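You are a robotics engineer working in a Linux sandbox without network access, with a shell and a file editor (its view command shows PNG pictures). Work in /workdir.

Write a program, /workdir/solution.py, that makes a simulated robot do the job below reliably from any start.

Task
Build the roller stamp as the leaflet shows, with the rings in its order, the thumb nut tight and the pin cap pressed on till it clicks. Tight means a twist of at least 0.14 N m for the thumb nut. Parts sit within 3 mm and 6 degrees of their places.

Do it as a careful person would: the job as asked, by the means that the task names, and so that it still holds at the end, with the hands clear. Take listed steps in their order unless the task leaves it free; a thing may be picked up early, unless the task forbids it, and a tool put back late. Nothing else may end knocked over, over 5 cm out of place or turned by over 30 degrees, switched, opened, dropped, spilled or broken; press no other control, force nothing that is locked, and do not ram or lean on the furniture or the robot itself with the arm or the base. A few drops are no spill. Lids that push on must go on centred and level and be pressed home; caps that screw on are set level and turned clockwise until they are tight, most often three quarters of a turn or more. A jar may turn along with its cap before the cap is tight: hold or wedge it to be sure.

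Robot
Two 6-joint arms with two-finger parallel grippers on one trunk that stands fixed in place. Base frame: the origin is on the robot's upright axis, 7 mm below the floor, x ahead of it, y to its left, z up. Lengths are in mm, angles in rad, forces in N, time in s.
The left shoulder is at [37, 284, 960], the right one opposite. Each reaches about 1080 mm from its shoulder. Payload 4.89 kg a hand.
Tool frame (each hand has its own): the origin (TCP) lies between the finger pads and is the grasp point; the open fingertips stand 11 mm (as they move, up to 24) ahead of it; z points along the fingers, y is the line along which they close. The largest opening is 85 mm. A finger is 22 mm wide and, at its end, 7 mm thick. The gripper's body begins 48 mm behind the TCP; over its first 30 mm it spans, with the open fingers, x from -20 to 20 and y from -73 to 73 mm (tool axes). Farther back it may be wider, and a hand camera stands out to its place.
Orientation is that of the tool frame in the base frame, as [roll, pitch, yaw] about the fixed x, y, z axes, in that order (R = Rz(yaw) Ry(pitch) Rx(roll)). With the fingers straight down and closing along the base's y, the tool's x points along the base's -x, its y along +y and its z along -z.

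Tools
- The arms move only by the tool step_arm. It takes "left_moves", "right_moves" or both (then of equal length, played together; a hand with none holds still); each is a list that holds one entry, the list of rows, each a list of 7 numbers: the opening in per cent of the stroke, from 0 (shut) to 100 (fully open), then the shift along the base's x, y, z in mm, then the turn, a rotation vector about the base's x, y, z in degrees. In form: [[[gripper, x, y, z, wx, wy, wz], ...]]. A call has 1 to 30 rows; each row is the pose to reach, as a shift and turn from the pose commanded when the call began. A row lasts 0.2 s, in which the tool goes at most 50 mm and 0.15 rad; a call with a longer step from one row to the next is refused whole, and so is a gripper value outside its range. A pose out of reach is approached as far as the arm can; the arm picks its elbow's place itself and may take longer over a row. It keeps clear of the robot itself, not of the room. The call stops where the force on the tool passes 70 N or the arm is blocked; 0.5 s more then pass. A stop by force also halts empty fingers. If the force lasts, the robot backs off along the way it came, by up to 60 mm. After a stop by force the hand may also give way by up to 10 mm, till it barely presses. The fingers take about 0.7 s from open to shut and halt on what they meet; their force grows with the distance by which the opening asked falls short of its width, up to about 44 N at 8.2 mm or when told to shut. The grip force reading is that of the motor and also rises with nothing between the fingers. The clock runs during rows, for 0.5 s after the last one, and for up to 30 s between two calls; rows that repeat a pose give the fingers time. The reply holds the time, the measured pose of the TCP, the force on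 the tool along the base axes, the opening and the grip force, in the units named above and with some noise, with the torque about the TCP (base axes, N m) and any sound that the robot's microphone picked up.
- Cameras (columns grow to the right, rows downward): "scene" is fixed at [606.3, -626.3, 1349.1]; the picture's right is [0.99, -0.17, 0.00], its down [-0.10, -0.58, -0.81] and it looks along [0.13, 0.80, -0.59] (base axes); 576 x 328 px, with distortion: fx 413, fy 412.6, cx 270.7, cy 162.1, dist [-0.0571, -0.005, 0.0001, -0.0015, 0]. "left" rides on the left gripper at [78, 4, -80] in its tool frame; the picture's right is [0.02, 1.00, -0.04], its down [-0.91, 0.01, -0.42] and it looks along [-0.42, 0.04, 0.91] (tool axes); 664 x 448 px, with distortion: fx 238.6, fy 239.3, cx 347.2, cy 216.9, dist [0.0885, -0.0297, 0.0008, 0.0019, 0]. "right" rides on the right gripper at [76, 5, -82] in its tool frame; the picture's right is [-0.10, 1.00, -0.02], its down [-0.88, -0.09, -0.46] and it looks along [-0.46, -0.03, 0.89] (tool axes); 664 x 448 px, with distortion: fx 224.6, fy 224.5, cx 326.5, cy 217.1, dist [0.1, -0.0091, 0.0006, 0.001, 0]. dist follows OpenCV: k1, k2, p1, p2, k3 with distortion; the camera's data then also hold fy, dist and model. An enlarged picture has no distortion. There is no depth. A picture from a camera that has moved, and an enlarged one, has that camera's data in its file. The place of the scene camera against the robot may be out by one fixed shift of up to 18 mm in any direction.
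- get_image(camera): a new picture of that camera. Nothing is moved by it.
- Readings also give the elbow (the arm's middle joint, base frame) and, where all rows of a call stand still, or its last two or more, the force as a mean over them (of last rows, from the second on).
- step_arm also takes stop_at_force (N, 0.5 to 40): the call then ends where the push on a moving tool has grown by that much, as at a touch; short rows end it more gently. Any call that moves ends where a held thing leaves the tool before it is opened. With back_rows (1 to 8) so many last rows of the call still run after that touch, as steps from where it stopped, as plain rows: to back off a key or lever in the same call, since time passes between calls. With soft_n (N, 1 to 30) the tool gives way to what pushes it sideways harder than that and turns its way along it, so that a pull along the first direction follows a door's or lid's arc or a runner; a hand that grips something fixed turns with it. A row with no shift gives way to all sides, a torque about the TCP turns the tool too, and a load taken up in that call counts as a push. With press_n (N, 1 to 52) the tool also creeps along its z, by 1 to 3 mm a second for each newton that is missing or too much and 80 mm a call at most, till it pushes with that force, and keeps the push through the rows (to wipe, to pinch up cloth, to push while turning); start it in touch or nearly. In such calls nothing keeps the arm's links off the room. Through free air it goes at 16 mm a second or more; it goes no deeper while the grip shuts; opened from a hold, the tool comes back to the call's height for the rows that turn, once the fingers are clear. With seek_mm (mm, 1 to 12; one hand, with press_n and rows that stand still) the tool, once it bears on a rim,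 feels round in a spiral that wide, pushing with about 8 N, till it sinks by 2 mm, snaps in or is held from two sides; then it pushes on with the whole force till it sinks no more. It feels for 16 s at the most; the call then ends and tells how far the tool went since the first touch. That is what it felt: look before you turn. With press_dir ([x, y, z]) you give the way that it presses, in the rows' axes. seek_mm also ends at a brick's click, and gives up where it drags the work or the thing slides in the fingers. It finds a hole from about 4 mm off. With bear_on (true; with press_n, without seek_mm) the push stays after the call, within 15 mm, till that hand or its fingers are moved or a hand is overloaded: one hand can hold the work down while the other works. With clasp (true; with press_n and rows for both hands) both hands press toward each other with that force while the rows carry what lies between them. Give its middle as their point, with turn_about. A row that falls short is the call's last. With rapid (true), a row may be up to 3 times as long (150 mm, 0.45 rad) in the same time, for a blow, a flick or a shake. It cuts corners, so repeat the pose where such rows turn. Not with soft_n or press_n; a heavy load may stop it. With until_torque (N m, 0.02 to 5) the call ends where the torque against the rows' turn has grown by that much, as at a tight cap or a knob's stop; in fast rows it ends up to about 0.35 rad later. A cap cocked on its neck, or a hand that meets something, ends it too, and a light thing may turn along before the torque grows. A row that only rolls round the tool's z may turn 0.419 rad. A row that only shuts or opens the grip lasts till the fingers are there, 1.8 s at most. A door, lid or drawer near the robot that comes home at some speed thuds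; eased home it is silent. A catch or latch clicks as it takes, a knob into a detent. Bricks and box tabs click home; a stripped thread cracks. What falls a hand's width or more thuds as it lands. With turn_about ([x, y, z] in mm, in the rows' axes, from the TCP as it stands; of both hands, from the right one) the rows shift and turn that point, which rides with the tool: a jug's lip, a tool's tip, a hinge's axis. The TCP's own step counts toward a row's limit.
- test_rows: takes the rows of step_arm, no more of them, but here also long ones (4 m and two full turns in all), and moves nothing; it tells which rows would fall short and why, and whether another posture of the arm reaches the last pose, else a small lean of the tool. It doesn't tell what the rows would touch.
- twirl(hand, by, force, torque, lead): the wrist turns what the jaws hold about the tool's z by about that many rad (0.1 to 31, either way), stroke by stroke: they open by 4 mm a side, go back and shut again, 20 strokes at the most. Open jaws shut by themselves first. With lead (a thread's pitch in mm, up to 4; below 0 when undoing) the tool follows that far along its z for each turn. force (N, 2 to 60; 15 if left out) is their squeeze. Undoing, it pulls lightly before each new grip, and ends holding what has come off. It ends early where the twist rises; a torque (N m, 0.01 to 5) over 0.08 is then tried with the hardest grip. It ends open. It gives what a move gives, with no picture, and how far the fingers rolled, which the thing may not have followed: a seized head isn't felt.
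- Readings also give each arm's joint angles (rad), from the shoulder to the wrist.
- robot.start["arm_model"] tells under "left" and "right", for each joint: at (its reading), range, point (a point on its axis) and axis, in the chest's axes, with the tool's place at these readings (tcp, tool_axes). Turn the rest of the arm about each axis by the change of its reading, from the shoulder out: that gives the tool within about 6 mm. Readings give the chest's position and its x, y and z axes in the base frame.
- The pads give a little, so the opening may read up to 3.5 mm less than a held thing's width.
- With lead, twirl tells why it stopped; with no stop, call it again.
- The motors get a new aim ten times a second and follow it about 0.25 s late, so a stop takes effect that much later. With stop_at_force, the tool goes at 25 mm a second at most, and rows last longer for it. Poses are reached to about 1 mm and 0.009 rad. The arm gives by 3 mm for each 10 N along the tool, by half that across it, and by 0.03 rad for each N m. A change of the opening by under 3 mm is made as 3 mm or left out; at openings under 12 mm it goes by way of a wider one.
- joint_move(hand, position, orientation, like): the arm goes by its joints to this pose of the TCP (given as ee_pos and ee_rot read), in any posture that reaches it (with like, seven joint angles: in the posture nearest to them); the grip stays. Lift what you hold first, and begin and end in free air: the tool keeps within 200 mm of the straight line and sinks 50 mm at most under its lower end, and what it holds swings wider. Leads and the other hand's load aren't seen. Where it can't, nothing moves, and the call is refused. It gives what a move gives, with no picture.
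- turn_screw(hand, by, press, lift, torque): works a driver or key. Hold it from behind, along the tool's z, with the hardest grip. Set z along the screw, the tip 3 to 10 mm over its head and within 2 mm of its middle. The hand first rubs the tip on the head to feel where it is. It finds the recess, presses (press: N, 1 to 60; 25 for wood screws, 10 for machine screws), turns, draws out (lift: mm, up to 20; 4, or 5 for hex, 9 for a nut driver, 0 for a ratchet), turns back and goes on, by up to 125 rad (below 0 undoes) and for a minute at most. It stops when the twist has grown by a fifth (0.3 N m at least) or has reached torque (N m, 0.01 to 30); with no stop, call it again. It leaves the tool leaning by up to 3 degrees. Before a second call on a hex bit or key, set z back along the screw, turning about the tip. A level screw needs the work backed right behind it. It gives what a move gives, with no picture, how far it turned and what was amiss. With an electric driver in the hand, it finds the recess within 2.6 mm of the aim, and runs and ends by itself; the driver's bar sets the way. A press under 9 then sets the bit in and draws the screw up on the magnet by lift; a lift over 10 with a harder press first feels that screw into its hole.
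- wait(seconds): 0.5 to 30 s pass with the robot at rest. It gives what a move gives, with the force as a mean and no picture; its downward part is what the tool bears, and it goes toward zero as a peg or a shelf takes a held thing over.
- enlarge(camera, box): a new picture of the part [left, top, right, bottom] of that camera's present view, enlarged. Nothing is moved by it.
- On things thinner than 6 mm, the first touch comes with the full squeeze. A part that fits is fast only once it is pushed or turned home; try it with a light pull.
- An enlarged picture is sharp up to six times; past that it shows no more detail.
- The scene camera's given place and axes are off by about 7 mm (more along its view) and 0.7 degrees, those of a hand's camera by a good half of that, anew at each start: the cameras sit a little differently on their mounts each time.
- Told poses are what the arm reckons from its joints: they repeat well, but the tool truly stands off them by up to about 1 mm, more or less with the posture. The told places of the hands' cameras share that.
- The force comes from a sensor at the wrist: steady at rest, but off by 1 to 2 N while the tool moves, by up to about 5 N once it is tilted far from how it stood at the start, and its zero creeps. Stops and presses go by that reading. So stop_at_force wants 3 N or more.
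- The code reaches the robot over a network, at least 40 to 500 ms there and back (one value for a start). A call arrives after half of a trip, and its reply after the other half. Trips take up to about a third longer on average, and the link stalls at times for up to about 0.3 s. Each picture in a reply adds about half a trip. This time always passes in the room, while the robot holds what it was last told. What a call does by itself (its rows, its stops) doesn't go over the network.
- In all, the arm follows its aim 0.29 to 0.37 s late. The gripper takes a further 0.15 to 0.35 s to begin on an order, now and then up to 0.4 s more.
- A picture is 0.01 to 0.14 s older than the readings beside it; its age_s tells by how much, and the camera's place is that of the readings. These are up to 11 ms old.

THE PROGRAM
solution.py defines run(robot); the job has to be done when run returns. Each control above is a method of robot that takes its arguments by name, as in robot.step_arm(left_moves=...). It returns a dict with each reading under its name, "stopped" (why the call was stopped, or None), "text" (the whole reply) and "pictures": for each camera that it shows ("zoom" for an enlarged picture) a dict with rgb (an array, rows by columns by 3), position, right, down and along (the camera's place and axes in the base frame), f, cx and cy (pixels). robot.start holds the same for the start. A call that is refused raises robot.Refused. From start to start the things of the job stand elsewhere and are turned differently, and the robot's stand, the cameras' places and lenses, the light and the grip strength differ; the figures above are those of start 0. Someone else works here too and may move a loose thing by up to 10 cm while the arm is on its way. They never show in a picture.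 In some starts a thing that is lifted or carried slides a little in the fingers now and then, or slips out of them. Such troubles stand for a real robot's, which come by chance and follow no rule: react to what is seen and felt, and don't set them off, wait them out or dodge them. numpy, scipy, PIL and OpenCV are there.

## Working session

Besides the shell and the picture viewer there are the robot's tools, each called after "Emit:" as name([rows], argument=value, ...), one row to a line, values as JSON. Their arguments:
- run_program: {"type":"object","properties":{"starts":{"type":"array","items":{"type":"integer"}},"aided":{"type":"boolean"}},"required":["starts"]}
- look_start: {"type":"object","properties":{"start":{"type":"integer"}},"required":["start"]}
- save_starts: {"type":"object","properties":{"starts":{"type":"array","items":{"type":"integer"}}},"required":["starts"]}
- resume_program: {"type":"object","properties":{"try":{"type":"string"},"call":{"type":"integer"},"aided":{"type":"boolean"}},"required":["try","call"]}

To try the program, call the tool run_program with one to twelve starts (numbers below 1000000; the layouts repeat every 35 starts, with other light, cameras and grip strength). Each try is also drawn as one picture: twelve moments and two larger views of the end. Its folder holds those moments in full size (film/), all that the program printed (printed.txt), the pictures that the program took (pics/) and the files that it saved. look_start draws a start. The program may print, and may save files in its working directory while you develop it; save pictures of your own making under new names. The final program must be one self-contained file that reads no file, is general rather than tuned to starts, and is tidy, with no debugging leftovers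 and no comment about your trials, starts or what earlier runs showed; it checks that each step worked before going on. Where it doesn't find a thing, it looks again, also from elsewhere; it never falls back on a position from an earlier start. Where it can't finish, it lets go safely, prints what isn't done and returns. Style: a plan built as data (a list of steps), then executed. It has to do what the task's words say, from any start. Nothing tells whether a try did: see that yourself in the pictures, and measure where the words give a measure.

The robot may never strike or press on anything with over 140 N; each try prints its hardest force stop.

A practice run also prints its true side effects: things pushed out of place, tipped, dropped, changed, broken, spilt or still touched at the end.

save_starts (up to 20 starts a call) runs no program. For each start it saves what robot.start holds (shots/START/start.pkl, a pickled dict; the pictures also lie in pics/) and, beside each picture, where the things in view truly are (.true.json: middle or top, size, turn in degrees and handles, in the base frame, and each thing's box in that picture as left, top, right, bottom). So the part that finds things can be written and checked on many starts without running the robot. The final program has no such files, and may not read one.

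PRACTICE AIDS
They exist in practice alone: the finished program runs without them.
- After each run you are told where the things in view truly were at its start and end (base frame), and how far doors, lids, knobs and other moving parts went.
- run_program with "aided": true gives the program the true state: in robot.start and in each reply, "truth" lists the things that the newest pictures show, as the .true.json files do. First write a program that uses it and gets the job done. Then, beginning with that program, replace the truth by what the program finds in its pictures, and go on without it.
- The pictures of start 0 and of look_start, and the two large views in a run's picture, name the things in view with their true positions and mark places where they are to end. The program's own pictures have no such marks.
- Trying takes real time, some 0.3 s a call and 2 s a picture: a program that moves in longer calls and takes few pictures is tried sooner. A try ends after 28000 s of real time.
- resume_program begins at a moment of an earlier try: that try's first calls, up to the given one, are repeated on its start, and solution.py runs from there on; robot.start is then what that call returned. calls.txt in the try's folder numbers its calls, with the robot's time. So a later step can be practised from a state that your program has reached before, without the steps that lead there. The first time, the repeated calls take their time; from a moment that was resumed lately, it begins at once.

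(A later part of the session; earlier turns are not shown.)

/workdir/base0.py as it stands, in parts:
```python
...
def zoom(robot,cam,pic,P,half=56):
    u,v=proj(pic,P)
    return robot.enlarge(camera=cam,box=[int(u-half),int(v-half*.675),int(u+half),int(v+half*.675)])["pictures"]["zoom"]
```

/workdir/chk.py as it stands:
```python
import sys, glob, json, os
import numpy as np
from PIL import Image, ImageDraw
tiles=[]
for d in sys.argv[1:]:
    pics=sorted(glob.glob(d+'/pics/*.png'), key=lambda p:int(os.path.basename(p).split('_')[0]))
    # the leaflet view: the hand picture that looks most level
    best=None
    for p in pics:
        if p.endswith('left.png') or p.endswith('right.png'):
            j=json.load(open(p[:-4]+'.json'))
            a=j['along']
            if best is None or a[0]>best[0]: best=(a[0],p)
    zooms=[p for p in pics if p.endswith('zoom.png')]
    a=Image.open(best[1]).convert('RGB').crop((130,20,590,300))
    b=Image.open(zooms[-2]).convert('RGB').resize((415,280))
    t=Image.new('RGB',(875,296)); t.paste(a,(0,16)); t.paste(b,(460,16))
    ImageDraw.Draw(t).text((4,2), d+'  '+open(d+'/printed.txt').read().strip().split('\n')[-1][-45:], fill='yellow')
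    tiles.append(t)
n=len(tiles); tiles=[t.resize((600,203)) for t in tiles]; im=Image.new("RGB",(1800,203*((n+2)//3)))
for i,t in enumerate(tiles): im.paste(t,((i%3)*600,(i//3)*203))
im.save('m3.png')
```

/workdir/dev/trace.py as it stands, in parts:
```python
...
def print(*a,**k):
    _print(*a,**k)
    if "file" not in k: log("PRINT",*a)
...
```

Emit:
run_program(starts=[290887,301774,312660,334433,345319,367092,377978,388867,399763,410650,432422,454194])

```text
start 290887: the program ran to its end; ended at 899 s after 423 calls; force stops 0; side effects: none; picture: runs/045_start290887/film.png
truly, at the start (base frame, mm): roller stamp handle middle [777.0, 71.0, 790.0], turned -104.0 degrees; roller hub middle [806.0, -45.0, 775.0], turned 115.0 degrees; blue bone ring middle [676.0, -72.0, 755.0], turned -17.0 degrees; red heart ring middle [839.0, -130.0, 755.0], turned -157.0 degrees; yellow paw ring middle [848.0, 191.0, 755.0], turned -116.0 degrees; green dot ring middle [862.0, 97.0, 755.0], turned -172.0 degrees; side disc middle [774.0, -221.0, 754.0], turned 57.0 degrees; ink roller middle [694.0, -137.0, 776.0], turned 100.0 degrees; thumb nut middle [625.0, 115.0, 757.0], turned -90.0 degrees; pin cap middle [742.0, 233.0, 757.0], turned -179.0 degrees; battery lamp middle [679.0, 277.0, 784.0], turned -83.0 degrees; yellow baby t-shirt middle [800.0, -413.0, 772.0], its own corners (two of the hem, then the upper outer ends) [[772.0, -460.0, 751.0], [742.0, -399.0, 751.0], [771.0, -365.0, 751.0], [865.0, -493.0, 751.0]], the middle of its top edge [792.0, -384.0, 780.0], 28% lying open; light box lid middle [846.0, 298.0, 764.0], turned -92.0 degrees; light box case middle [836.0, 473.0, 795.0], turned -109.0 degrees; red kennel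 layer middle [670.0, 638.0, 794.0], turned -95.0 degrees; green grass layer middle [698.0, 635.0, 794.0], turned -95.0 degrees
truly, at the end (base frame, mm): roller stamp handle middle [734.0, 76.0, 790.0], turned -91.0 degrees; roller hub middle [733.0, 43.0, 784.0], turned 121.0 degrees; blue bone ring middle [734.0, 43.0, 768.0], turned -59.0 degrees; red heart ring middle [733.0, 43.0, 780.0], turned -119.0 degrees; yellow paw ring middle [733.0, 43.0, 792.0], turned 121.0 degrees; green dot ring middle [733.0, 43.0, 804.0], turned 121.0 degrees; side disc middle [734.0, 43.0, 814.0], turned 108.0 degrees; ink roller middle [733.0, 3.0, 785.0], turned 172.0 degrees; thumb nut middle [734.0, 43.0, 827.0], turned -149.0 degrees; pin cap middle [733.0, 3.0, 820.0], turned 100.0 degrees; battery lamp middle [679.0, 277.0, 784.0], turned -83.0 degrees; yellow baby t-shirt middle [800.0, -413.0, 772.0], its own corners (two of the hem, then the upper outer ends) [[772.0, -460.0, 751.0], [742.0, -399.0, 751.0], [771.0, -365.0, 751.0], [865.0, -493.0, 751.0]], the middle of its top edge [792.0, -384.0, 780.0], 28% lying open; red kennel layer middle [670.0, 638.0, 794.0], turned -95.0 degrees; green grass layer middle [698.0, 635.0, 794.0], turned -95.0 degrees; teal tree layer middle [726.0, 633.0, 794.0], turned -95.0 degrees; light box case middle [836.0, 473.0, 795.0], turned -109.0 degrees
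Setback in the step 'put the side disc on the axle': the side disc is no longer where it was.
The thumb nut took a twist of 0.22 N m.
The roller stamp is built, with its rings in the order blue, red, yellow, green.

start 301774: the program ran to its end; ended at 1576 s after 627 calls; force stops 0; side effects: roller heart on the floor; picture: runs/045_start301774/film.png
truly, at the start (base frame, mm): roller stamp handle middle [755.0, 4.0, 786.0], turned -80.0 degrees; roller hub middle [661.0, 216.0, 772.0], turned -95.0 degrees; blue bone ring middle [845.0, 21.0, 752.0], turned -31.0 degrees; red heart ring middle [865.0, 120.0, 752.0], turned 24.0 degrees; yellow paw ring middle [818.0, -168.0, 752.0], turned -66.0 degrees; green dot ring middle [897.0, -81.0, 752.0], turned 177.0 degrees; side disc middle [651.0, -138.0, 750.0], turned 99.0 degrees; ink roller middle [690.0, -36.0, 773.0], turned 1.0 degrees; thumb nut middle [637.0, 87.0, 754.0], turned -107.0 degrees; pin cap middle [658.0, 31.0, 754.0], turned 106.0 degrees; battery lamp middle [622.0, 318.0, 782.0], turned -91.0 degrees; light box case middle [752.0, 424.0, 793.0], turned -73.0 degrees; light box lid middle [827.0, 261.0, 761.0], turned -96.0 degrees; red kennel layer middle [618.0, 600.0, 792.0], turned -85.0 degrees; green grass layer middle [647.0, 603.0, 792.0], turned -85.0 degrees; white diffuser middle [706.0, 608.0, 792.0], turned -85.0 degrees
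truly, at the end (base frame, mm): roller stamp handle middle [745.0, 62.0, 786.0], turned -80.0 degrees; roller hub middle [750.0, 30.0, 780.0], turned -135.0 degrees; blue bone ring middle [750.0, 29.0, 765.0], turned -75.0 degrees; red heart ring middle [832.0, -837.0, 12.0], turned 34.0 degrees; yellow paw ring middle [818.0, -168.0, 752.0], turned -66.0 degrees; green dot ring middle [897.0, -81.0, 752.0], turned 177.0 degrees; side disc middle [651.0, -139.0, 750.0], turned 99.0 degrees; ink roller middle [690.0, -36.0, 773.0], turned 1.0 degrees; thumb nut middle [637.0, 87.0, 754.0], turned -107.0 degrees; pin cap middle [658.0, 31.0, 754.0], turned 106.0 degrees; battery lamp middle [622.0, 318.0, 782.0], turned -91.0 degrees; red kennel layer middle [618.0, 600.0, 792.0], turned -85.0 degrees; light box case middle [752.0, 424.0, 793.0], turned -73.0 degrees; green grass layer middle [647.0, 603.0, 792.0], turned -85.0 degrees; teal tree layer middle [677.0, 605.0, 792.0], turned -85.0 degrees; white diffuser middle [706.0, 608.0, 792.0], turned -85.0 degrees
Setback in the step 'put ring 2 on the hub': the left hand was stopped: stopped in row 7 (left hand): the held thing left the tool; the commanded pose is now the measured one.
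Setback in the step 'put ring 2 on the hub': the red ring is not to be seen.
Setback in the step 'put ring 2 on the hub': the red ring is not to be seen.
Setback in the step 'put ring 2 on the hub': the red ring is not to be seen.
Setback in the step 'put ring 2 on the hub': the red ring is not to be seen.
Setback in the step 'put ring 2 on the hub': the red ring is not to be seen.
Setback in the step 'put ring 2 on the hub': the red ring is not to be seen.
Setback in the step 'put ring 2 on the hub': the red ring is not to be seen.
Not done: put ring 2 on the hub; put ring 3 on the hub; put ring 4 on the hub; put the side disc on the axle; set the thumb nut on the thread; tighten the thumb nut; put the ink roller on the pin; set the pin cap on the pin; press the pin cap on till it clicks; take the hands away.

start 312660: the program ran to its end; ended at 1013 s after 545 calls; force stops 0; side effects: none; picture: runs/045_start312660/film.png
truly, at the start (base frame, mm): roller stamp handle middle [753.0, -105.0, 772.0], turned -50.0 degrees; roller hub middle [656.0, 85.0, 759.0], turned 39.0 degrees; red heart ring middle [817.0, -356.0, 741.0], turned 83.0 degrees; blue bone ring middle [619.0, -61.0, 741.0], turned -138.0 degrees; yellow paw ring middle [594.0, 34.0, 741.0], turned 168.0 degrees; green dot ring middle [731.0, 28.0, 741.0], turned 22.0 degrees; side disc middle [646.0, -217.0, 739.0], turned -156.0 degrees; ink roller middle [832.0, -215.0, 759.0], turned 149.0 degrees; thumb nut middle [734.0, -256.0, 742.0], turned 62.0 degrees; pin cap middle [625.0, -279.0, 742.0], turned -137.0 degrees; battery lamp middle [674.0, 260.0, 772.0], turned -41.0 degrees; yellow baby t-shirt middle [801.0, -535.0, 758.0], its own corners (two of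 the hem, then the upper outer ends) [[774.0, -582.0, 737.0], [743.0, -522.0, 737.0], [771.0, -487.0, 736.0], [868.0, -613.0, 736.0]], the middle of its top edge [793.0, -506.0, 765.0], 28% lying open; light box lid middle [807.0, 162.0, 751.0], turned -83.0 degrees; light box case middle [796.0, 332.0, 783.0], turned -90.0 degrees
truly, at the end (base frame, mm): roller stamp handle middle [701.0, -101.0, 772.0], turned 49.0 degrees; roller hub middle [721.0, -78.0, 766.0], turned 0.0 degrees; red heart ring middle [721.0, -78.0, 752.0], turned -180.0 degrees; blue bone ring middle [721.0, -78.0, 763.0], turned -120.0 degrees; yellow paw ring middle [721.0, -78.0, 773.0], turned -60.0 degrees; green dot ring middle [721.0, -78.0, 784.0], turned 0.0 degrees; side disc middle [721.0, -78.0, 793.0], turned -169.0 degrees; ink roller middle [744.0, -50.0, 767.0], turned -161.0 degrees; thumb nut middle [721.0, -78.0, 805.0], turned 175.0 degrees; pin cap middle [745.0, -50.0, 799.0], turned -93.0 degrees; battery lamp middle [674.0, 260.0, 772.0], turned -41.0 degrees; light box case middle [796.0, 332.0, 783.0], turned -90.0 degrees; panel rack middle [786.0, 490.0, 745.0], turned -92.0 degrees; yellow baby t-shirt middle [801.0, -535.0, 758.0], its own corners (two of the hem, then the upper outer ends) [[774.0, -582.0, 737.0], [743.0, -522.0, 737.0], [771.0, -487.0, 736.0], [868.0, -613.0, 736.0]], the middle of its top edge [793.0, -506.0, 765.0], 28% lying open; yellow fence layer middle [861.0, 487.0, 782.0], turned -92.0 degrees; blue sky layer middle [890.0, 486.0, 782.0], turned -92.0 degrees
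Setback in the step 'put ring 3 on the hub': the part slipped out of the fingers.
Setback in the step 'put ring 4 on the hub': the right hand was stopped: stopped in row 3 (right hand): the held thing left the tool; the commanded pose is now the measured one.
The thumb nut took a twist of 0.19 N m.
The roller stamp is built, with its rings in the order red, blue, yellow, green.

start 334433: the program ran to its end; ended at 1145 s after 616 calls; force stops 0; side effects: none; picture: runs/045_start334433/film.png
truly, at the start (base frame, mm): roller stamp handle middle [857.0, 14.0, 777.0], turned -93.0 degrees; roller hub middle [768.0, -46.0, 764.0], turned 148.0 degrees; blue bone ring middle [671.0, 183.0, 746.0], turned 103.0 degrees; red heart ring middle [774.0, -179.0, 746.0], turned 126.0 degrees; yellow paw ring middle [736.0, -269.0, 746.0], turned -116.0 degrees; green dot ring middle [680.0, -11.0, 746.0], turned 158.0 degrees; side disc middle [853.0, -233.0, 744.0], turned 87.0 degrees; ink roller middle [873.0, -126.0, 765.0], turned 51.0 degrees; thumb nut middle [743.0, -112.0, 747.0], turned 42.0 degrees; pin cap middle [746.0, 47.0, 747.0], turned 67.0 degrees; battery lamp middle [740.0, 299.0, 775.0], turned -114.0 degrees; light box lid middle [878.0, 215.0, 755.0], turned -83.0 degrees; light box case middle [878.0, 370.0, 786.0], turned -91.0 degrees; red kennel layer middle [736.0, 538.0, 785.0], turned -88.0 degrees; green grass layer middle [764.0, 539.0, 785.0], turned -88.0 degrees; yellow baby t-shirt middle [819.0, -492.0, 763.0], its own corners (two of the hem, then the upper outer ends) [[790.0, -538.0, 742.0], [761.0, -478.0, 742.0], [791.0, -443.0, 741.0], [883.0, -572.0, 741.0]], the middle of its top edge [812.0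, -463.0, 770.0], 28% lying open
truly, at the end (base frame, mm): roller stamp handle middle [665.0, -151.0, 777.0], turned 101.0 degrees; roller hub middle [659.0, -121.0, 772.0], turned -166.0 degrees; blue bone ring middle [660.0, -121.0, 758.0], turned 14.0 degrees; red heart ring middle [659.0, -121.0, 768.0], turned -166.0 degrees; yellow paw ring middle [659.0, -121.0, 779.0], turned -46.0 degrees; green dot ring middle [659.0, -121.0, 790.0], turned -166.0 degrees; side disc middle [660.0, -121.0, 800.0], turned 162.0 degrees; ink roller middle [653.0, -83.0, 773.0], turned 133.0 degrees; thumb nut middle [660.0, -120.0, 812.0], turned 37.0 degrees; pin cap middle [653.0, -84.0, 805.0], turned -6.0 degrees; battery lamp middle [740.0, 299.0, 775.0], turned -114.0 degrees; red kennel layer middle [736.0, 538.0, 785.0], turned -88.0 degrees; green grass layer middle [764.0, 539.0, 785.0], turned -88.0 degrees; teal tree layer middle [793.0, 540.0, 785.0], turned -88.0 degrees; yellow baby t-shirt middle [819.0, -492.0, 763.0], its own corners (two of the hem, then the upper outer ends) [[790.0, -538.0, 742.0], [761.0, -478.0, 742.0], [791.0, -443.0, 741.0], [883.0, -572.0, 741.0]], the middle of its top edge [812.0, -463.0, 770.0], 28% lying open; white diffuser middle [821.0, 541.0, 785.0], turned -88.0 degrees
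Setback in the step 'put ring 1 on the hub': the left hand was stopped: stopped in row 5 (left hand): the held thing left the tool; the commanded pose is now the measured one.
Setback in the step 'put ring 1 on the hub': the left hand was stopped: stopped in row 5 (left hand): the held thing left the tool; the commanded pose is now the measured one.
Setback in the step 'put ring 1 on the hub': the left hand was stopped: stopped in row 6 (left hand): the held thing left the tool; the commanded pose is now the measured one.
Setback in the step 'put ring 1 on the hub': the blue ring is not to be seen.
The thumb nut took a twist of 0.22 N m.
The roller stamp is built, with its rings in the order blue, red, yellow, green.

start 345319: the program ran to its end; ended at 1018 s after 451 calls; force stops 0; side effects: none; picture: runs/045_start345319/film.png
truly, at the start (base frame, mm): roller stamp handle middle [785.0, 149.0, 780.0], turned -69.0 degrees; roller hub middle [861.0, 10.0, 766.0], turned 40.0 degrees; red heart ring middle [884.0, 81.0, 746.0], turned 123.0 degrees; green dot ring middle [678.0, 224.0, 746.0], turned -22.0 degrees; yellow paw ring middle [699.0, -56.0, 746.0], turned 94.0 degrees; blue bone ring middle [866.0, 166.0, 746.0], turned -95.0 degrees; side disc middle [646.0, 90.0, 744.0], turned -110.0 degrees; ink roller middle [699.0, 335.0, 767.0], turned 51.0 degrees; thumb nut middle [824.0, 312.0, 747.0], turned 47.0 degrees; pin cap middle [743.0, 293.0, 747.0], turned 72.0 degrees; battery lamp middle [660.0, 382.0, 776.0], turned -120.0 degrees; yellow baby t-shirt middle [851.0, -284.0, 762.0], its own corners (two of the hem, then the upper outer ends) [[829.0, -334.0, 741.0], [793.0, -277.0, 741.0], [817.0, -239.0,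 741.0], [926.0, -355.0, 741.0]], the middle of its top edge [841.0, -255.0, 770.0], 28% lying open
truly, at the end (base frame, mm): roller stamp handle middle [738.0, 74.0, 780.0], turned -67.0 degrees; roller hub middle [750.0, 43.0, 774.0], turned 92.0 degrees; red heart ring middle [750.0, 43.0, 759.0], turned 32.0 degrees; green dot ring middle [750.0, 43.0, 770.0], turned -88.0 degrees; yellow paw ring middle [750.0, 44.0, 782.0], turned 92.0 degrees; blue bone ring middle [750.0, 43.0, 794.0], turned -88.0 degrees; side disc middle [751.0, 44.0, 804.0], turned -123.0 degrees; ink roller middle [767.0, 6.0, 775.0], turned -8.0 degrees; thumb nut middle [751.0, 43.0, 817.0], turned -61.0 degrees; pin cap middle [766.0, 6.0, 810.0], turned -34.0 degrees; battery lamp middle [660.0, 382.0, 776.0], turned -120.0 degrees; light box case middle [759.0, 578.0, 786.0], turned -84.0 degrees; light box lid middle [810.0, 412.0, 755.0], turned -81.0 degrees; red kennel layer middle [596.0, 694.0, 785.0], turned -72.0 degrees; green grass layer middle [623.0, 703.0, 785.0], turned -72.0 degrees; yellow baby t-shirt middle [851.0, -284.0, 762.0], its own corners (two of the hem, then the upper outer ends) [[829.0, -334.0, 741.0], [793.0, -277.0, 741.0], [817.0, -239.0, 741.0], [926.0, -355.0, 741.0]], the middle of its top edge [841.0, -255.0, 770.0], 28% lying open
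The thumb nut took a twist of 0.22 N m.
The roller stamp is built, with its rings in the order red, green, yellow, blue.

start 367092: the program ran to its end; ended at 1125 s after 558 calls; force stops 0; side effects: none; picture: runs/045_start367092/film.png
truly, at the start (base frame, mm): roller stamp handle middle [864.0, -120.0, 779.0], turned -103.0 degrees; roller hub middle [893.0, -300.0, 765.0], turned 11.0 degrees; blue bone ring middle [745.0, 127.0, 745.0], turned -15.0 degrees; green dot ring middle [934.0, -203.0, 745.0], turned -56.0 degrees; yellow paw ring middle [745.0, -85.0, 745.0], turned -105.0 degrees; red heart ring middle [806.0, -382.0, 745.0], turned -84.0 degrees; side disc middle [733.0, -5.0, 744.0], turned -92.0 degrees; ink roller middle [971.0, -12.0, 766.0], turned 130.0 degrees; thumb nut middle [819.0, -291.0, 747.0], turned 108.0 degrees; pin cap middle [983.0, -158.0, 747.0], turned 160.0 degrees; battery lamp middle [802.0, 186.0, 776.0], turned -91.0 degrees; red kennel layer middle [783.0, 432.0, 786.0], turned -89.0 degrees; green grass layer middle [813.0, 433.0, 786.0], turned -89.0 degrees
truly, at the end (base frame, mm): roller stamp handle middle [711.0, 3.0, 779.0], turned -99.0 degrees; blue bone ring middle [705.0, -29.0, 758.0], turned -164.0 degrees; green dot ring middle [705.0, -29.0, 770.0], turned 16.0 degrees; yellow paw ring middle [705.0, -29.0, 781.0], turned -164.0 degrees; red heart ring middle [705.0, -29.0, 793.0], turned 16.0 degrees; side disc middle [706.0, -29.0, 803.0], turned -91.0 degrees; ink roller middle [700.0, -68.0, 774.0], turned -168.0 degrees; thumb nut middle [706.0, -29.0, 816.0], turned -58.0 degrees; pin cap middle [699.0, -68.0, 809.0], turned 136.0 degrees; red kennel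 layer middle [783.0, 432.0, 786.0], turned -89.0 degrees; green grass layer middle [813.0, 433.0, 786.0], turned -89.0 degrees; teal tree layer middle [843.0, 433.0, 786.0], turned -89.0 degrees; white diffuser middle [873.0, 434.0, 786.0], turned -89.0 degrees; battery lamp middle [802.0, 186.0, 776.0], turned -91.0 degrees; brown dog layer middle [903.0, 434.0, 786.0], turned -89.0 degrees; panel rack middle [888.0, 434.0, 749.0], turned -89.0 degrees
Setback in the step 'set the thumb nut on the thread': the right hand was stopped: stopped in row 1 (right hand): the held thing left the tool; the commanded pose is now the measured one.
The thumb nut took a twist of 0.22 N m.
Setback in the step 'set the pin cap on the pin': the right hand was stopped: stopped in row 7 (right hand): the held thing left the tool; the commanded pose is now the measured one.
The roller stamp is built, with its rings in the order blue, green, yellow, red.

start 377978: the program ran to its end; ended at 894 s after 447 calls; force stops 0; side effects: none; picture: runs/045_start377978/film.png
truly, at the start (base frame, mm): roller stamp handle middle [865.0, 56.0, 778.0], turned 162.0 degrees; roller hub middle [865.0, -47.0, 764.0], turned 102.0 degrees; red heart ring middle [860.0, -230.0, 745.0], turned 18.0 degrees; blue bone ring middle [794.0, 241.0, 745.0], turned 27.0 degrees; yellow paw ring middle [720.0, 32.0, 745.0], turned -30.0 degrees; green dot ring middle [889.0, 218.0, 745.0], turned 61.0 degrees; side disc middle [743.0, -120.0, 743.0], turned 89.0 degrees; ink roller middle [794.0, 183.0, 765.0], turned 161.0 degrees; thumb nut middle [663.0, 120.0, 746.0], turned 133.0 degrees; pin cap middle [727.0, 196.0, 746.0], turned 57.0 degrees; battery lamp middle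 [695.0, 409.0, 773.0], turned -38.0 degrees; yellow baby t-shirt middle [887.0, -360.0, 761.0], its own corners (two of the hem, then the upper outer ends) [[865.0, -410.0, 740.0], [828.0, -354.0, 740.0], [852.0, -316.0, 740.0], [962.0, -430.0, 740.0]], the middle of its top edge [876.0, -332.0, 769.0], 28% lying open; light box lid middle [835.0, 345.0, 753.0], turned -90.0 degrees; light box case middle [805.0, 496.0, 784.0], turned -84.0 degrees
truly, at the end (base frame, mm): roller stamp handle middle [675.0, -93.0, 778.0], turned 89.0 degrees; roller hub middle [675.0, -62.0, 772.0], turned 60.0 degrees; red heart ring middle [675.0, -62.0, 757.0], turned 180.0 degrees; blue bone ring middle [675.0, -62.0, 768.0], turned -120.0 degrees; yellow paw ring middle [675.0, -62.0, 780.0], turned -120.0 degrees; green dot ring middle [675.0, -62.0, 791.0], turned 0.0 degrees; side disc middle [675.0, -62.0, 801.0], turned 152.0 degrees; ink roller middle [676.0, -23.0, 773.0], turned 85.0 degrees; thumb nut middle [675.0, -61.0, 814.0], turned 32.0 degrees; pin cap middle [676.0, -23.0, 807.0], turned -34.0 degrees; battery lamp middle [695.0, 409.0, 773.0], turned -38.0 degrees; light box case middle [805.0, 496.0, 784.0], turned -84.0 degrees; light box lid middle [835.0, 345.0, 753.0], turned -90.0 degrees; yellow baby t-shirt middle [887.0, -360.0, 761.0], its own corners (two of the hem, then the upper outer ends) [[865.0, -410.0, 740.0], [828.0, -354.0, 740.0], [852.0, -316.0, 740.0], [962.0, -430.0, 740.0]], the middle of its top edge [876.0, -332.0, 769.0], 28% lying open
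The thumb nut took a twist of 0.20 N m.
The roller stamp is built, with its rings in the order red, blue, yellow, green.

start 388867: the program ran to its end; ended at 804 s after 444 calls; force stops 0; side effects: none; picture: runs/045_start388867/film.png
truly, at the start (base frame, mm): roller stamp handle middle [770.0, -64.0, 784.0], turned -106.0 degrees; roller hub middle [726.0, 127.0, 769.0], turned 155.0 degrees; blue bone ring middle [700.0, 16.0, 749.0], turned -31.0 degrees; red heart ring middle [806.0, -214.0, 749.0], turned 47.0 degrees; yellow paw ring middle [725.0, -316.0, 749.0], turned -135.0 degrees; green dot ring middle [847.0, -380.0, 749.0], turned -112.0 degrees; side disc middle [693.0, -234.0, 748.0], turned -157.0 degrees; ink roller middle [633.0, -128.0, 770.0], turned -140.0 degrees; thumb nut middle [918.0, -236.0, 751.0], turned -139.0 degrees; pin cap middle [929.0, -39.0, 751.0], turned -56.0 degrees; battery lamp middle [663.0, 186.0, 781.0], turned -72.0 degrees; yellow baby t-shirt middle [796.0, -532.0, 766.0], its own corners (two of the hem, then the upper outer ends) [[766.0, -578.0, 745.0], [740.0, -516.0, 745.0], [771.0, -483.0, 744.0], [858.0, -615.0, 744.0]], the middle of its top edge [791.0, -503.0, 773.0], 28% lying open; light box lid middle [866.0, 174.0, 759.0], turned -94.0 degrees
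truly, at the end (base frame, mm): roller stamp handle middle [727.0, -123.0, 784.0], turned 99.0 degrees; blue bone ring middle [722.0, -91.0, 762.0], turned -74.0 degrees; red heart ring middle [722.0, -91.0, 774.0], turned 106.0 degrees; yellow paw ring middle [721.0, -91.0, 786.0], turned -74.0 degrees; green dot ring middle [721.0, -91.0, 797.0], turned -14.0 degrees; side disc middle [722.0, -90.0, 808.0], turned -98.0 degrees; ink roller middle [715.0, -51.0, 779.0], turned -175.0 degrees; thumb nut middle [722.0, -90.0, 821.0], turned 66.0 degrees; pin cap middle [716.0, -51.0, 814.0], turned 18.0 degrees; battery lamp middle [663.0, 186.0, 781.0], turned -72.0 degrees; teal tree layer middle [795.0, 502.0, 791.0], turned -96.0 degrees; white diffuser middle [826.0, 499.0, 791.0], turned -96.0 degrees; yellow baby t-shirt middle [796.0, -532.0, 766.0], its own corners (two of the hem, then the upper outer ends) [[766.0, -578.0, 745.0], [740.0, -516.0, 745.0], [771.0, -483.0, 744.0], [858.0, -615.0, 744.0]], the middle of its top edge [791.0, -503.0, 773.0], 28% lying open; light box case middle [857.0, 332.0, 792.0], turned -94.0 degrees; brown dog layer middle [856.0, 496.0, 791.0], turned -96.0 degrees; panel rack middle [841.0, 497.0, 754.0], turned -96.0 degrees
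The thumb nut took a twist of 0.21 N m.
The roller stamp is built, with its rings in the order blue, red, yellow, green.

start 399763: the program ran to its end; ended at 905 s after 411 calls; force stops 0; side effects: none; picture: runs/045_start399763/film.png
truly, at the start (base frame, mm): roller stamp handle middle [725.0, -269.0, 777.0], turned 178.0 degrees; roller hub middle [726.0, -168.0, 764.0], turned 157.0 degrees; blue bone ring middle [702.0, -73.0, 745.0], turned -96.0 degrees; red heart ring middle [773.0, -48.0, 745.0], turned 129.0 degrees; yellow paw ring middle [631.0, 76.0, 745.0], turned 9.0 degrees; green dot ring middle [731.0, 16.0, 745.0], turned -116.0 degrees; side disc middle [635.0, -86.0, 743.0], turned 118.0 degrees; ink roller middle [688.0, 116.0, 765.0], turned 56.0 degrees; thumb nut middle [889.0, -149.0, 746.0], turned 11.0 degrees; pin cap middle [883.0, 28.0, 746.0], turned -29.0 degrees; battery lamp middle [640.0, 212.0, 774.0], turned -101.0 degrees; light box case middle [749.0, 335.0, 785.0], turned -108.0 degrees; light box lid middle [818.0, 128.0, 754.0], turned -120.0 degrees; yellow baby t-shirt middle [811.0, -525.0, 761.0], its own corners (two of the hem, then the upper outer ends) [[784.0, -573.0, 741.0], [753.0, -513.0, 741.0], [781.0, -477.0, 740.0], [878.0, -603.0, 740.0]], the middle of its top edge [803.0, -496.0, 769.0], 28% lying open; red kennel layer middle [619.0, 498.0, 784.0], turned -90.0 degrees; green grass layer middle [648.0, 498.0, 784.0], turned -90.0 degrees
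truly, at the end (base frame, mm): roller stamp handle middle [635.0, -211.0, 777.0], turned 101.0 degrees; blue bone ring middle [629.0, -180.0, 757.0], turned -179.0 degrees; red heart ring middle [629.0, -180.0, 768.0], turned 61.0 degrees; yellow paw ring middle [629.0, -180.0, 779.0], turned 61.0 degrees; green dot ring middle [629.0, -180.0, 791.0], turned -59.0 degrees; side disc middle [629.0, -180.0, 800.0], turned 132.0 degrees; ink roller middle [622.0, -143.0, 773.0], turned -2.0 degrees; thumb nut middle [629.0, -180.0, 813.0], turned 77.0 degrees; pin cap middle [622.0, -142.0, 806.0], turned 30.0 degrees; red kennel layer middle [619.0, 498.0, 784.0], turned -90.0 degrees; green grass layer middle [648.0, 498.0, 784.0], turned -90.0 degrees; teal tree layer middle [677.0, 498.0, 784.0], turned -90.0 degrees; white diffuser middle [705.0, 498.0, 784.0], turned -90.0 degrees; battery lamp middle [640.0, 212.0, 774.0], turned -101.0 degrees; light box case middle [749.0, 335.0, 785.0], turned -108.0 degrees; brown dog layer middle [734.0, 498.0, 784.0], turned -90.0 degrees
The thumb nut took a twist of 0.23 N m.
The roller stamp is built, with its rings in the order blue, red, yellow, green.

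start 410650: the program ran to its end; ended at 876 s after 413 calls; force stops 0; side effects: none; picture: runs/045_start410650/film.png
truly, at the start (base frame, mm): roller stamp handle middle [771.0, -92.0, 775.0], turned 6.0 degrees; roller hub middle [777.0, 259.0, 762.0], turned 103.0 degrees; red heart ring middle [899.0, 92.0, 744.0], turned 39.0 degrees; green dot ring middle [711.0, 221.0, 744.0], turned 129.0 degrees; yellow paw ring middle [774.0, 102.0, 744.0], turned -159.0 degrees; blue bone ring middle [911.0, 276.0, 744.0], turned 129.0 degrees; side disc middle [909.0, 163.0, 742.0], turned 90.0 degrees; ink roller middle [806.0, -32.0, 763.0], turned 39.0 degrees; thumb nut middle [841.0, 127.0, 745.0], turned -158.0 degrees; pin cap middle [664.0, 315.0, 745.0], turned 30.0 degrees; battery lamp middle [708.0, 354.0, 775.0], turned -36.0 degrees; yellow baby t-shirt middle [880.0, -302.0, 761.0], its own corners (two of the hem, then the upper outer ends) [[858.0, -352.0, 740.0], [821.0, -296.0, 740.0], [846.0, -258.0, 739.0], [955.0, -373.0, 740.0]], the middle of its top edge [869.0, -274.0, 768.0], 28% lying open
truly, at the end (base frame, mm): roller stamp handle middle [709.0, -87.0, 775.0], turned 70.0 degrees; red heart ring middle [718.0, -59.0, 755.0], turned -29.0 degrees; green dot ring middle [718.0, -59.0, 766.0], turned 31.0 degrees; yellow paw ring middle [718.0, -59.0, 776.0], turned 91.0 degrees; blue bone ring middle [718.0, -59.0, 787.0], turned 31.0 degrees; side disc middle [719.0, -59.0, 796.0], turned 8.0 degrees; ink roller middle [731.0, -25.0, 770.0], turned 99.0 degrees; thumb nut middle [719.0, -59.0, 808.0], turned 15.0 degrees; pin cap middle [731.0, -25.0, 802.0], turned -105.0 degrees; battery lamp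 middle [708.0, 354.0, 775.0], turned -36.0 degrees; light box lid middle [856.0, 397.0, 754.0], turned -81.0 degrees; yellow baby t-shirt middle [880.0, -302.0, 761.0], its own corners (two of the hem, then the upper outer ends) [[858.0, -352.0, 740.0], [821.0, -296.0, 740.0], [846.0, -258.0, 739.0], [955.0, -373.0, 740.0]], the middle of its top edge [869.0, -274.0, 768.0], 28% lying open
The thumb nut took a twist of 0.24 N m.
The roller stamp is built, with its rings in the order red, green, yellow, blue.

start 432422: the program ran to its end; ended at 781 s after 455 calls; force stops 0; side effects: none; picture: runs/045_start432422/film.png
truly, at the start (base frame, mm): roller stamp handle middle [808.0, -39.0, 790.0], turned -80.0 degrees; roller hub middle [743.0, -104.0, 775.0], turned -167.0 degrees; green dot ring middle [904.0, 41.0, 755.0], turned -96.0 degrees; red heart ring middle [713.0, -287.0, 755.0], turned -16.0 degrees; yellow paw ring middle [703.0, 162.0, 755.0], turned -79.0 degrees; blue bone ring middle [681.0, -34.0, 755.0], turned 81.0 degrees; side disc middle [828.0, -163.0, 753.0], turned -67.0 degrees; ink roller middle [901.0, -288.0, 776.0], turned 43.0 degrees; thumb nut middle [648.0, 151.0, 757.0], turned -174.0 degrees; pin cap middle [891.0, 126.0, 757.0], turned -168.0 degrees; battery lamp middle [733.0, 256.0, 784.0], turned -86.0 degrees; yellow baby t-shirt middle [888.0, -476.0, 771.0], its own corners (two of the hem, then the upper outer ends) [[865.0, -525.0, 751.0], [830.0, -468.0, 751.0], [855.0, -431.0, 750.0], [961.0, -549.0, 750.0]], the middle of its top edge [878.0, -448.0, 779.0], 28% lying open; red kennel layer middle [655.0, 518.0, 794.0], turned -87.0 degrees
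truly, at the end (base frame, mm): roller stamp handle middle [755.0, 78.0, 790.0], turned -100.0 degrees; roller hub middle [750.0, 46.0, 784.0], turned 180.0 degrees; green dot ring middle [750.0, 46.0, 768.0], turned -180.0 degrees; red heart ring middle [750.0, 46.0, 780.0], turned 60.0 degrees; yellow paw ring middle [750.0, 46.0, 792.0], turned -60.0 degrees; blue bone ring middle [749.0, 46.0, 804.0], turned 120.0 degrees; side disc middle [750.0, 45.0, 814.0], turned -25.0 degrees; ink roller middle [743.0, 6.0, 785.0], turned 118.0 degrees; thumb nut middle [750.0, 45.0, 827.0], turned -93.0 degrees; pin cap middle [743.0, 5.0, 820.0], turned 113.0 degrees; green grass layer middle [683.0, 519.0, 794.0], turned -87.0 degrees; teal tree layer middle [711.0, 521.0, 794.0], turned -87.0 degrees; white diffuser middle [740.0, 523.0, 794.0], turned -87.0 degrees; battery lamp middle [733.0, 256.0, 784.0], turned -86.0 degrees; brown dog layer middle [768.0, 524.0, 794.0], turned -87.0 degrees; panel rack middle [754.0, 523.0, 759.0], turned -87.0 degrees
Setback in the step 'put ring 4 on the hub': the blue ring is no longer where it was.
The thumb nut took a twist of 0.22 N m.
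The roller stamp is built, with its rings in the order green, red, yellow, blue.

start 454194: the program ran to its end; ended at 816 s after 433 calls; force stops 0; side effects: none; picture: runs/045_start454194/film.png
truly, at the start (base frame, mm): roller stamp handle middle [833.0, 33.0, 779.0], turned 86.0 degrees; roller hub middle [689.0, -170.0, 765.0], turned -9.0 degrees; red heart ring middle [895.0, -209.0, 746.0], turned 44.0 degrees; green dot ring middle [676.0, -89.0, 746.0], turned 107.0 degrees; yellow paw ring middle [705.0, 80.0, 746.0], turned 72.0 degrees; blue bone ring middle [811.0, -162.0, 746.0], turned 2.0 degrees; side disc middle [885.0, -108.0, 744.0], turned 45.0 degrees; ink roller middle [930.0, 43.0, 766.0], turned -176.0 degrees; thumb nut middle [752.0, -137.0, 747.0], turned 40.0 degrees; pin cap middle [733.0, 1.0, 747.0], turned -59.0 degrees; battery lamp middle [716.0, 291.0, 776.0], turned -113.0 degrees; yellow baby t-shirt middle [785.0, -485.0, 762.0], its own corners (two of the hem, then the upper outer ends) [[752.0, -529.0, 741.0], [729.0, -466.0, 741.0], [761.0, -434.0, 741.0], [842.0, -571.0, 741.0]], the middle of its top edge [781.0, -456.0, 770.0], 28% lying open; light box lid middle [904.0, 187.0, 755.0], turned -111.0 degrees
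truly, at the end (base frame, mm): roller stamp handle middle [627.0, -225.0, 779.0], turned 89.0 degrees; red heart ring middle [627.0, -193.0, 758.0], turned 89.0 degrees; green dot ring middle [627.0, -193.0, 770.0], turned 149.0 degrees; yellow paw ring middle [627.0, -193.0, 781.0], turned 29.0 degrees; blue bone ring middle [627.0, -193.0, 793.0], turned -91.0 degrees; side disc middle [628.0, -193.0, 803.0], turned 89.0 degrees; ink roller middle [628.0, -154.0, 774.0], turned 107.0 degrees; thumb nut middle [627.0, -193.0, 815.0], turned 116.0 degrees; pin cap middle [628.0, -154.0, 808.0], turned -132.0 degrees; battery lamp middle [716.0, 291.0, 776.0], turned -113.0 degrees; yellow baby t-shirt middle [785.0, -485.0, 762.0], its own corners (two of the hem, then the upper outer ends) [[752.0, -529.0, 741.0], [729.0, -466.0, 741.0], [761.0, -434.0, 741.0], [842.0, -571.0, 741.0]], the middle of its top edge [781.0, -456.0, 770.0], 28% lying open; light box case middle [902.0, 374.0, 786.0], turned -96.0 degrees
The thumb nut took a twist of 0.17 N m.
The roller stamp is built, with its rings in the order red, green, yellow, blue.
```

```bash
cd /workdir && rm -rf src_v7 && cp -r src src_v7 && cp solution.py solution_v7.py && python chk.py $(ls -d runs/045_* | grep -v 301774); sed -n '108,150p' runs/045_start301774/calls.txt | tr '\n' ';'; echo; ls runs/045_start301774/pics | sort -n | sed -n '30,52p' | tr '\n' ' '; ls runs/045_start301774/film
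```

```text
108 176.5 s step_arm;109 177.6 s step_arm;110 179.8 s step_arm;111 180.9 s wait;112 181.9 s wait;113 183.6 s step_arm;114 184.6 s step_arm;115 187.9 s step_arm;116 191.3 s step_arm;117 192.2 s step_arm;118 193.6 s step_arm;119 193.6 s enlarge;120 194.4 s enlarge;121 195.9 s step_arm;122 199.0 s step_arm;123 201.0 s step_arm;124 203.6 s step_arm;125 203.7 s get_image;126 205.4 s step_arm;127 205.5 s get_image;128 208.2 s step_arm;129 208.2 s get_image;130 211.1 s step_arm;131 212.5 s step_arm;132 214.2 s step_arm;133 214.2 s get_image;134 216.3 s step_arm;135 216.3 s get_image;136 218.1 s step_arm;137 218.2 s get_image;138 225.3 s step_arm;139 228.8 s step_arm;140 228.8 s enlarge;141 230.7 s step_arm;142 230.8 s enlarge;143 237.6 s enlarge;144 239.5 s step_arm;145 239.6 s enlarge;146 245.7 s enlarge;147 248.4 s step_arm;148 248.4 s enlarge;149 255.9 s step_arm;150 256.0 s enlarge;
030_right.png 032_right.json 032_right.png 035_right.json 035_right.png 038_right.json 038_right.png 042_left.json 042_left.png 049_zoom.json 049_zoom.png 051_zoom.json 051_zoom.png 061_zoom.json 061_zoom.png 066_zoom.json 066_zoom.png 070_zoom.json 070_zoom.png 078_zoom.json 078_zoom.png 079_zoom.json 079_zoom.png 00_0s.png
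01_34s.png
02_98s.png
03_143s.png
04_204s.png
05_351s.png
06_493s.png
07_763s.png
08_917s.png
09_1079s.png
10_1338s.png
11_1576s.png
```

View /workdir/m3.png

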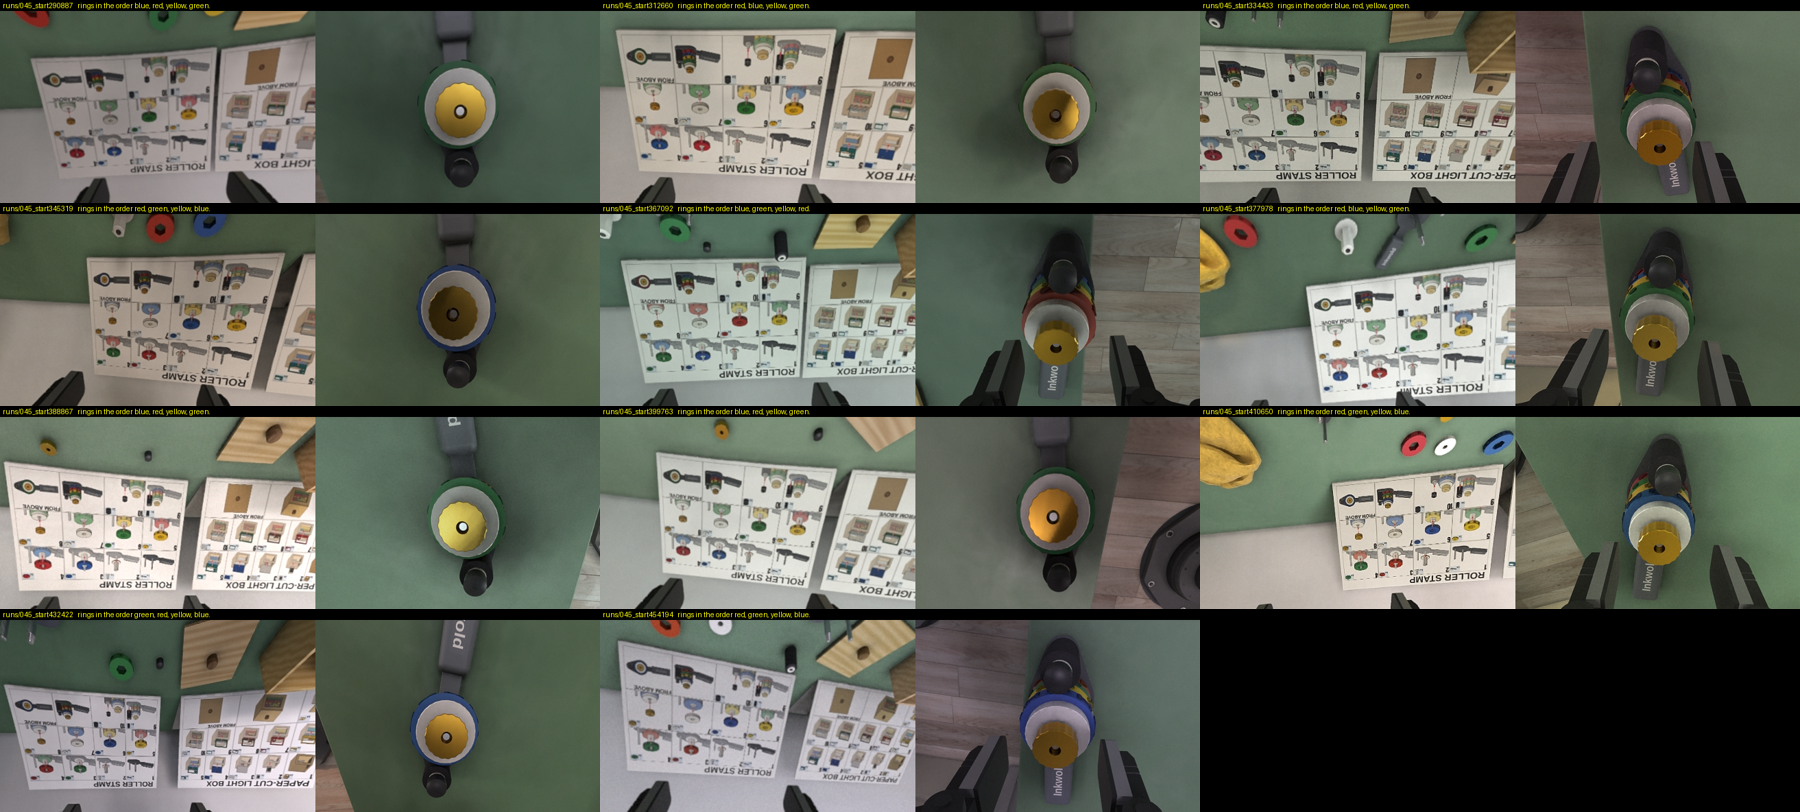

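View /workdir/runs/045_start301774/film.png

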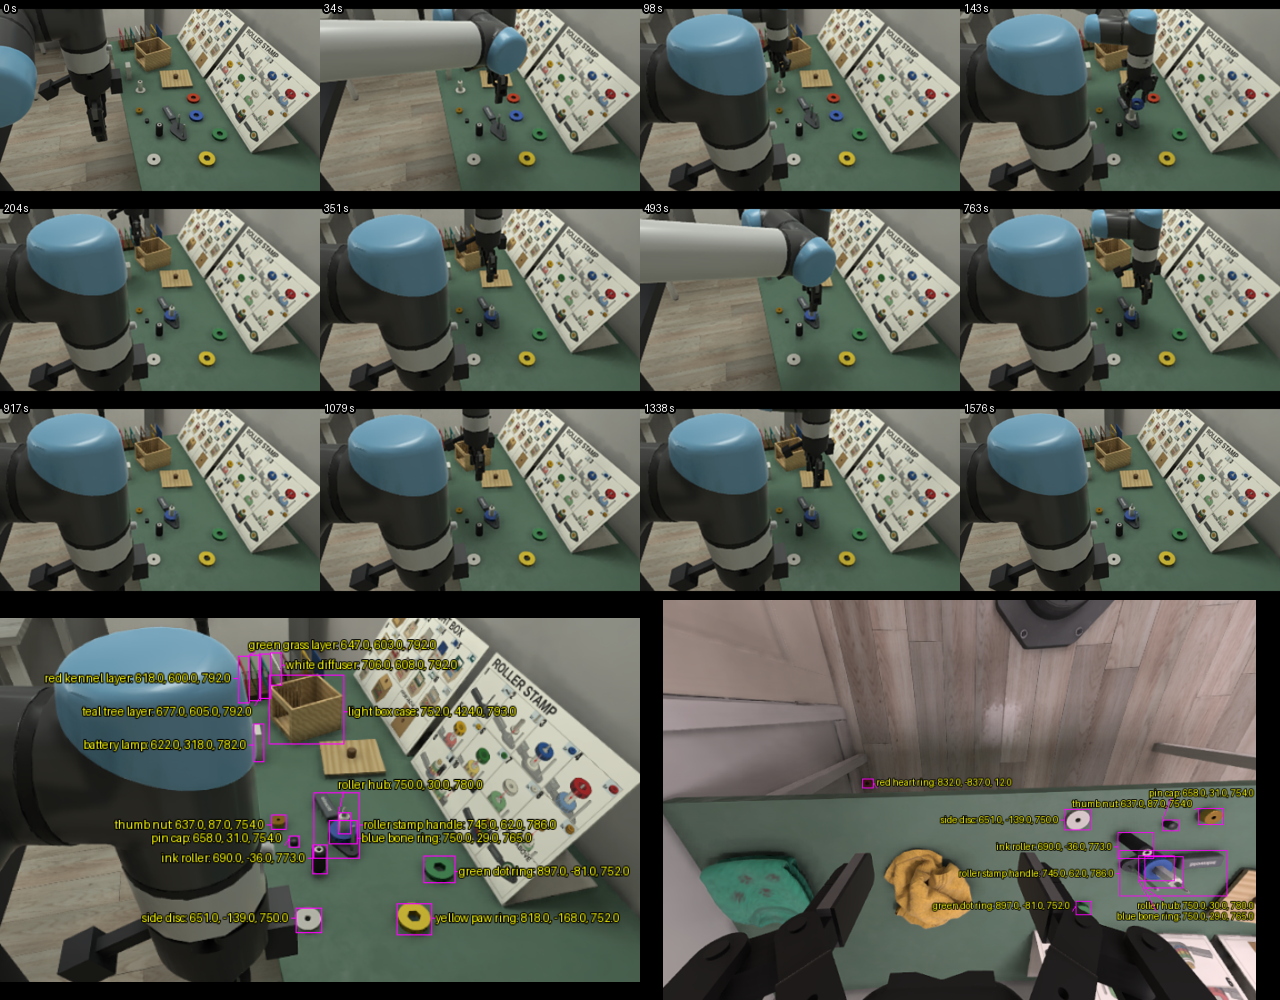

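```bash
cd /workdir && python - <<'EOF'
import glob,os,cv2,numpy as np
num=lambda p:int(os.path.basename(p).split('_')[0])
for d in sorted(glob.glob('runs/045_*')):
    fs=sorted(glob.glob(d+'/pics/*.png'),key=num)
    print(d[14:],''.join(f.split('_')[-1][0] for f in fs).replace('z','.').replace('lllrrr','O')[11:170])
def sheet(fs,out,cols=8,w=230):
    ims=[]
    for f in fs:
        i=cv2.resize(cv2.imread(f),(w,int(w*.7)),interpolation=cv2.INTER_AREA)[::-1,::-1].copy(); cv2.putText(i,str(num(f)),(3,14),0,0.5,(0,255,255),1); ims.append(i)
    while len(ims)%cols: ims.append(ims[0]*0)
    cv2.imwrite(out,np.vstack([np.hstack(ims[r:r+cols]) for r in range(0,len(ims),cols)]))
a=sorted(glob.glob('runs/045_start334433/pics/*zoom.png'),key=num)
sheet(a[13:69],'m2.png')
EOF
```

```text
290887 Orl........................................O............................................
301774 Orl.....................O......................O......................O......................O......................O......................O...................
312660 Orl...............................O...............O.........................................................
334433 Orl..............O......O......O......................O.......................O..................................................
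345319 Orl.........................................................................................
367092 Orl.....................................................O..................................O...............
377978 Orl....................................................................................
388867 Orl..................................................................................
399763 Orl....................................................................................
410650 Orl...................................................................................
432422 Orl...................................O...................................................
454194 Orl....................................................................................
```

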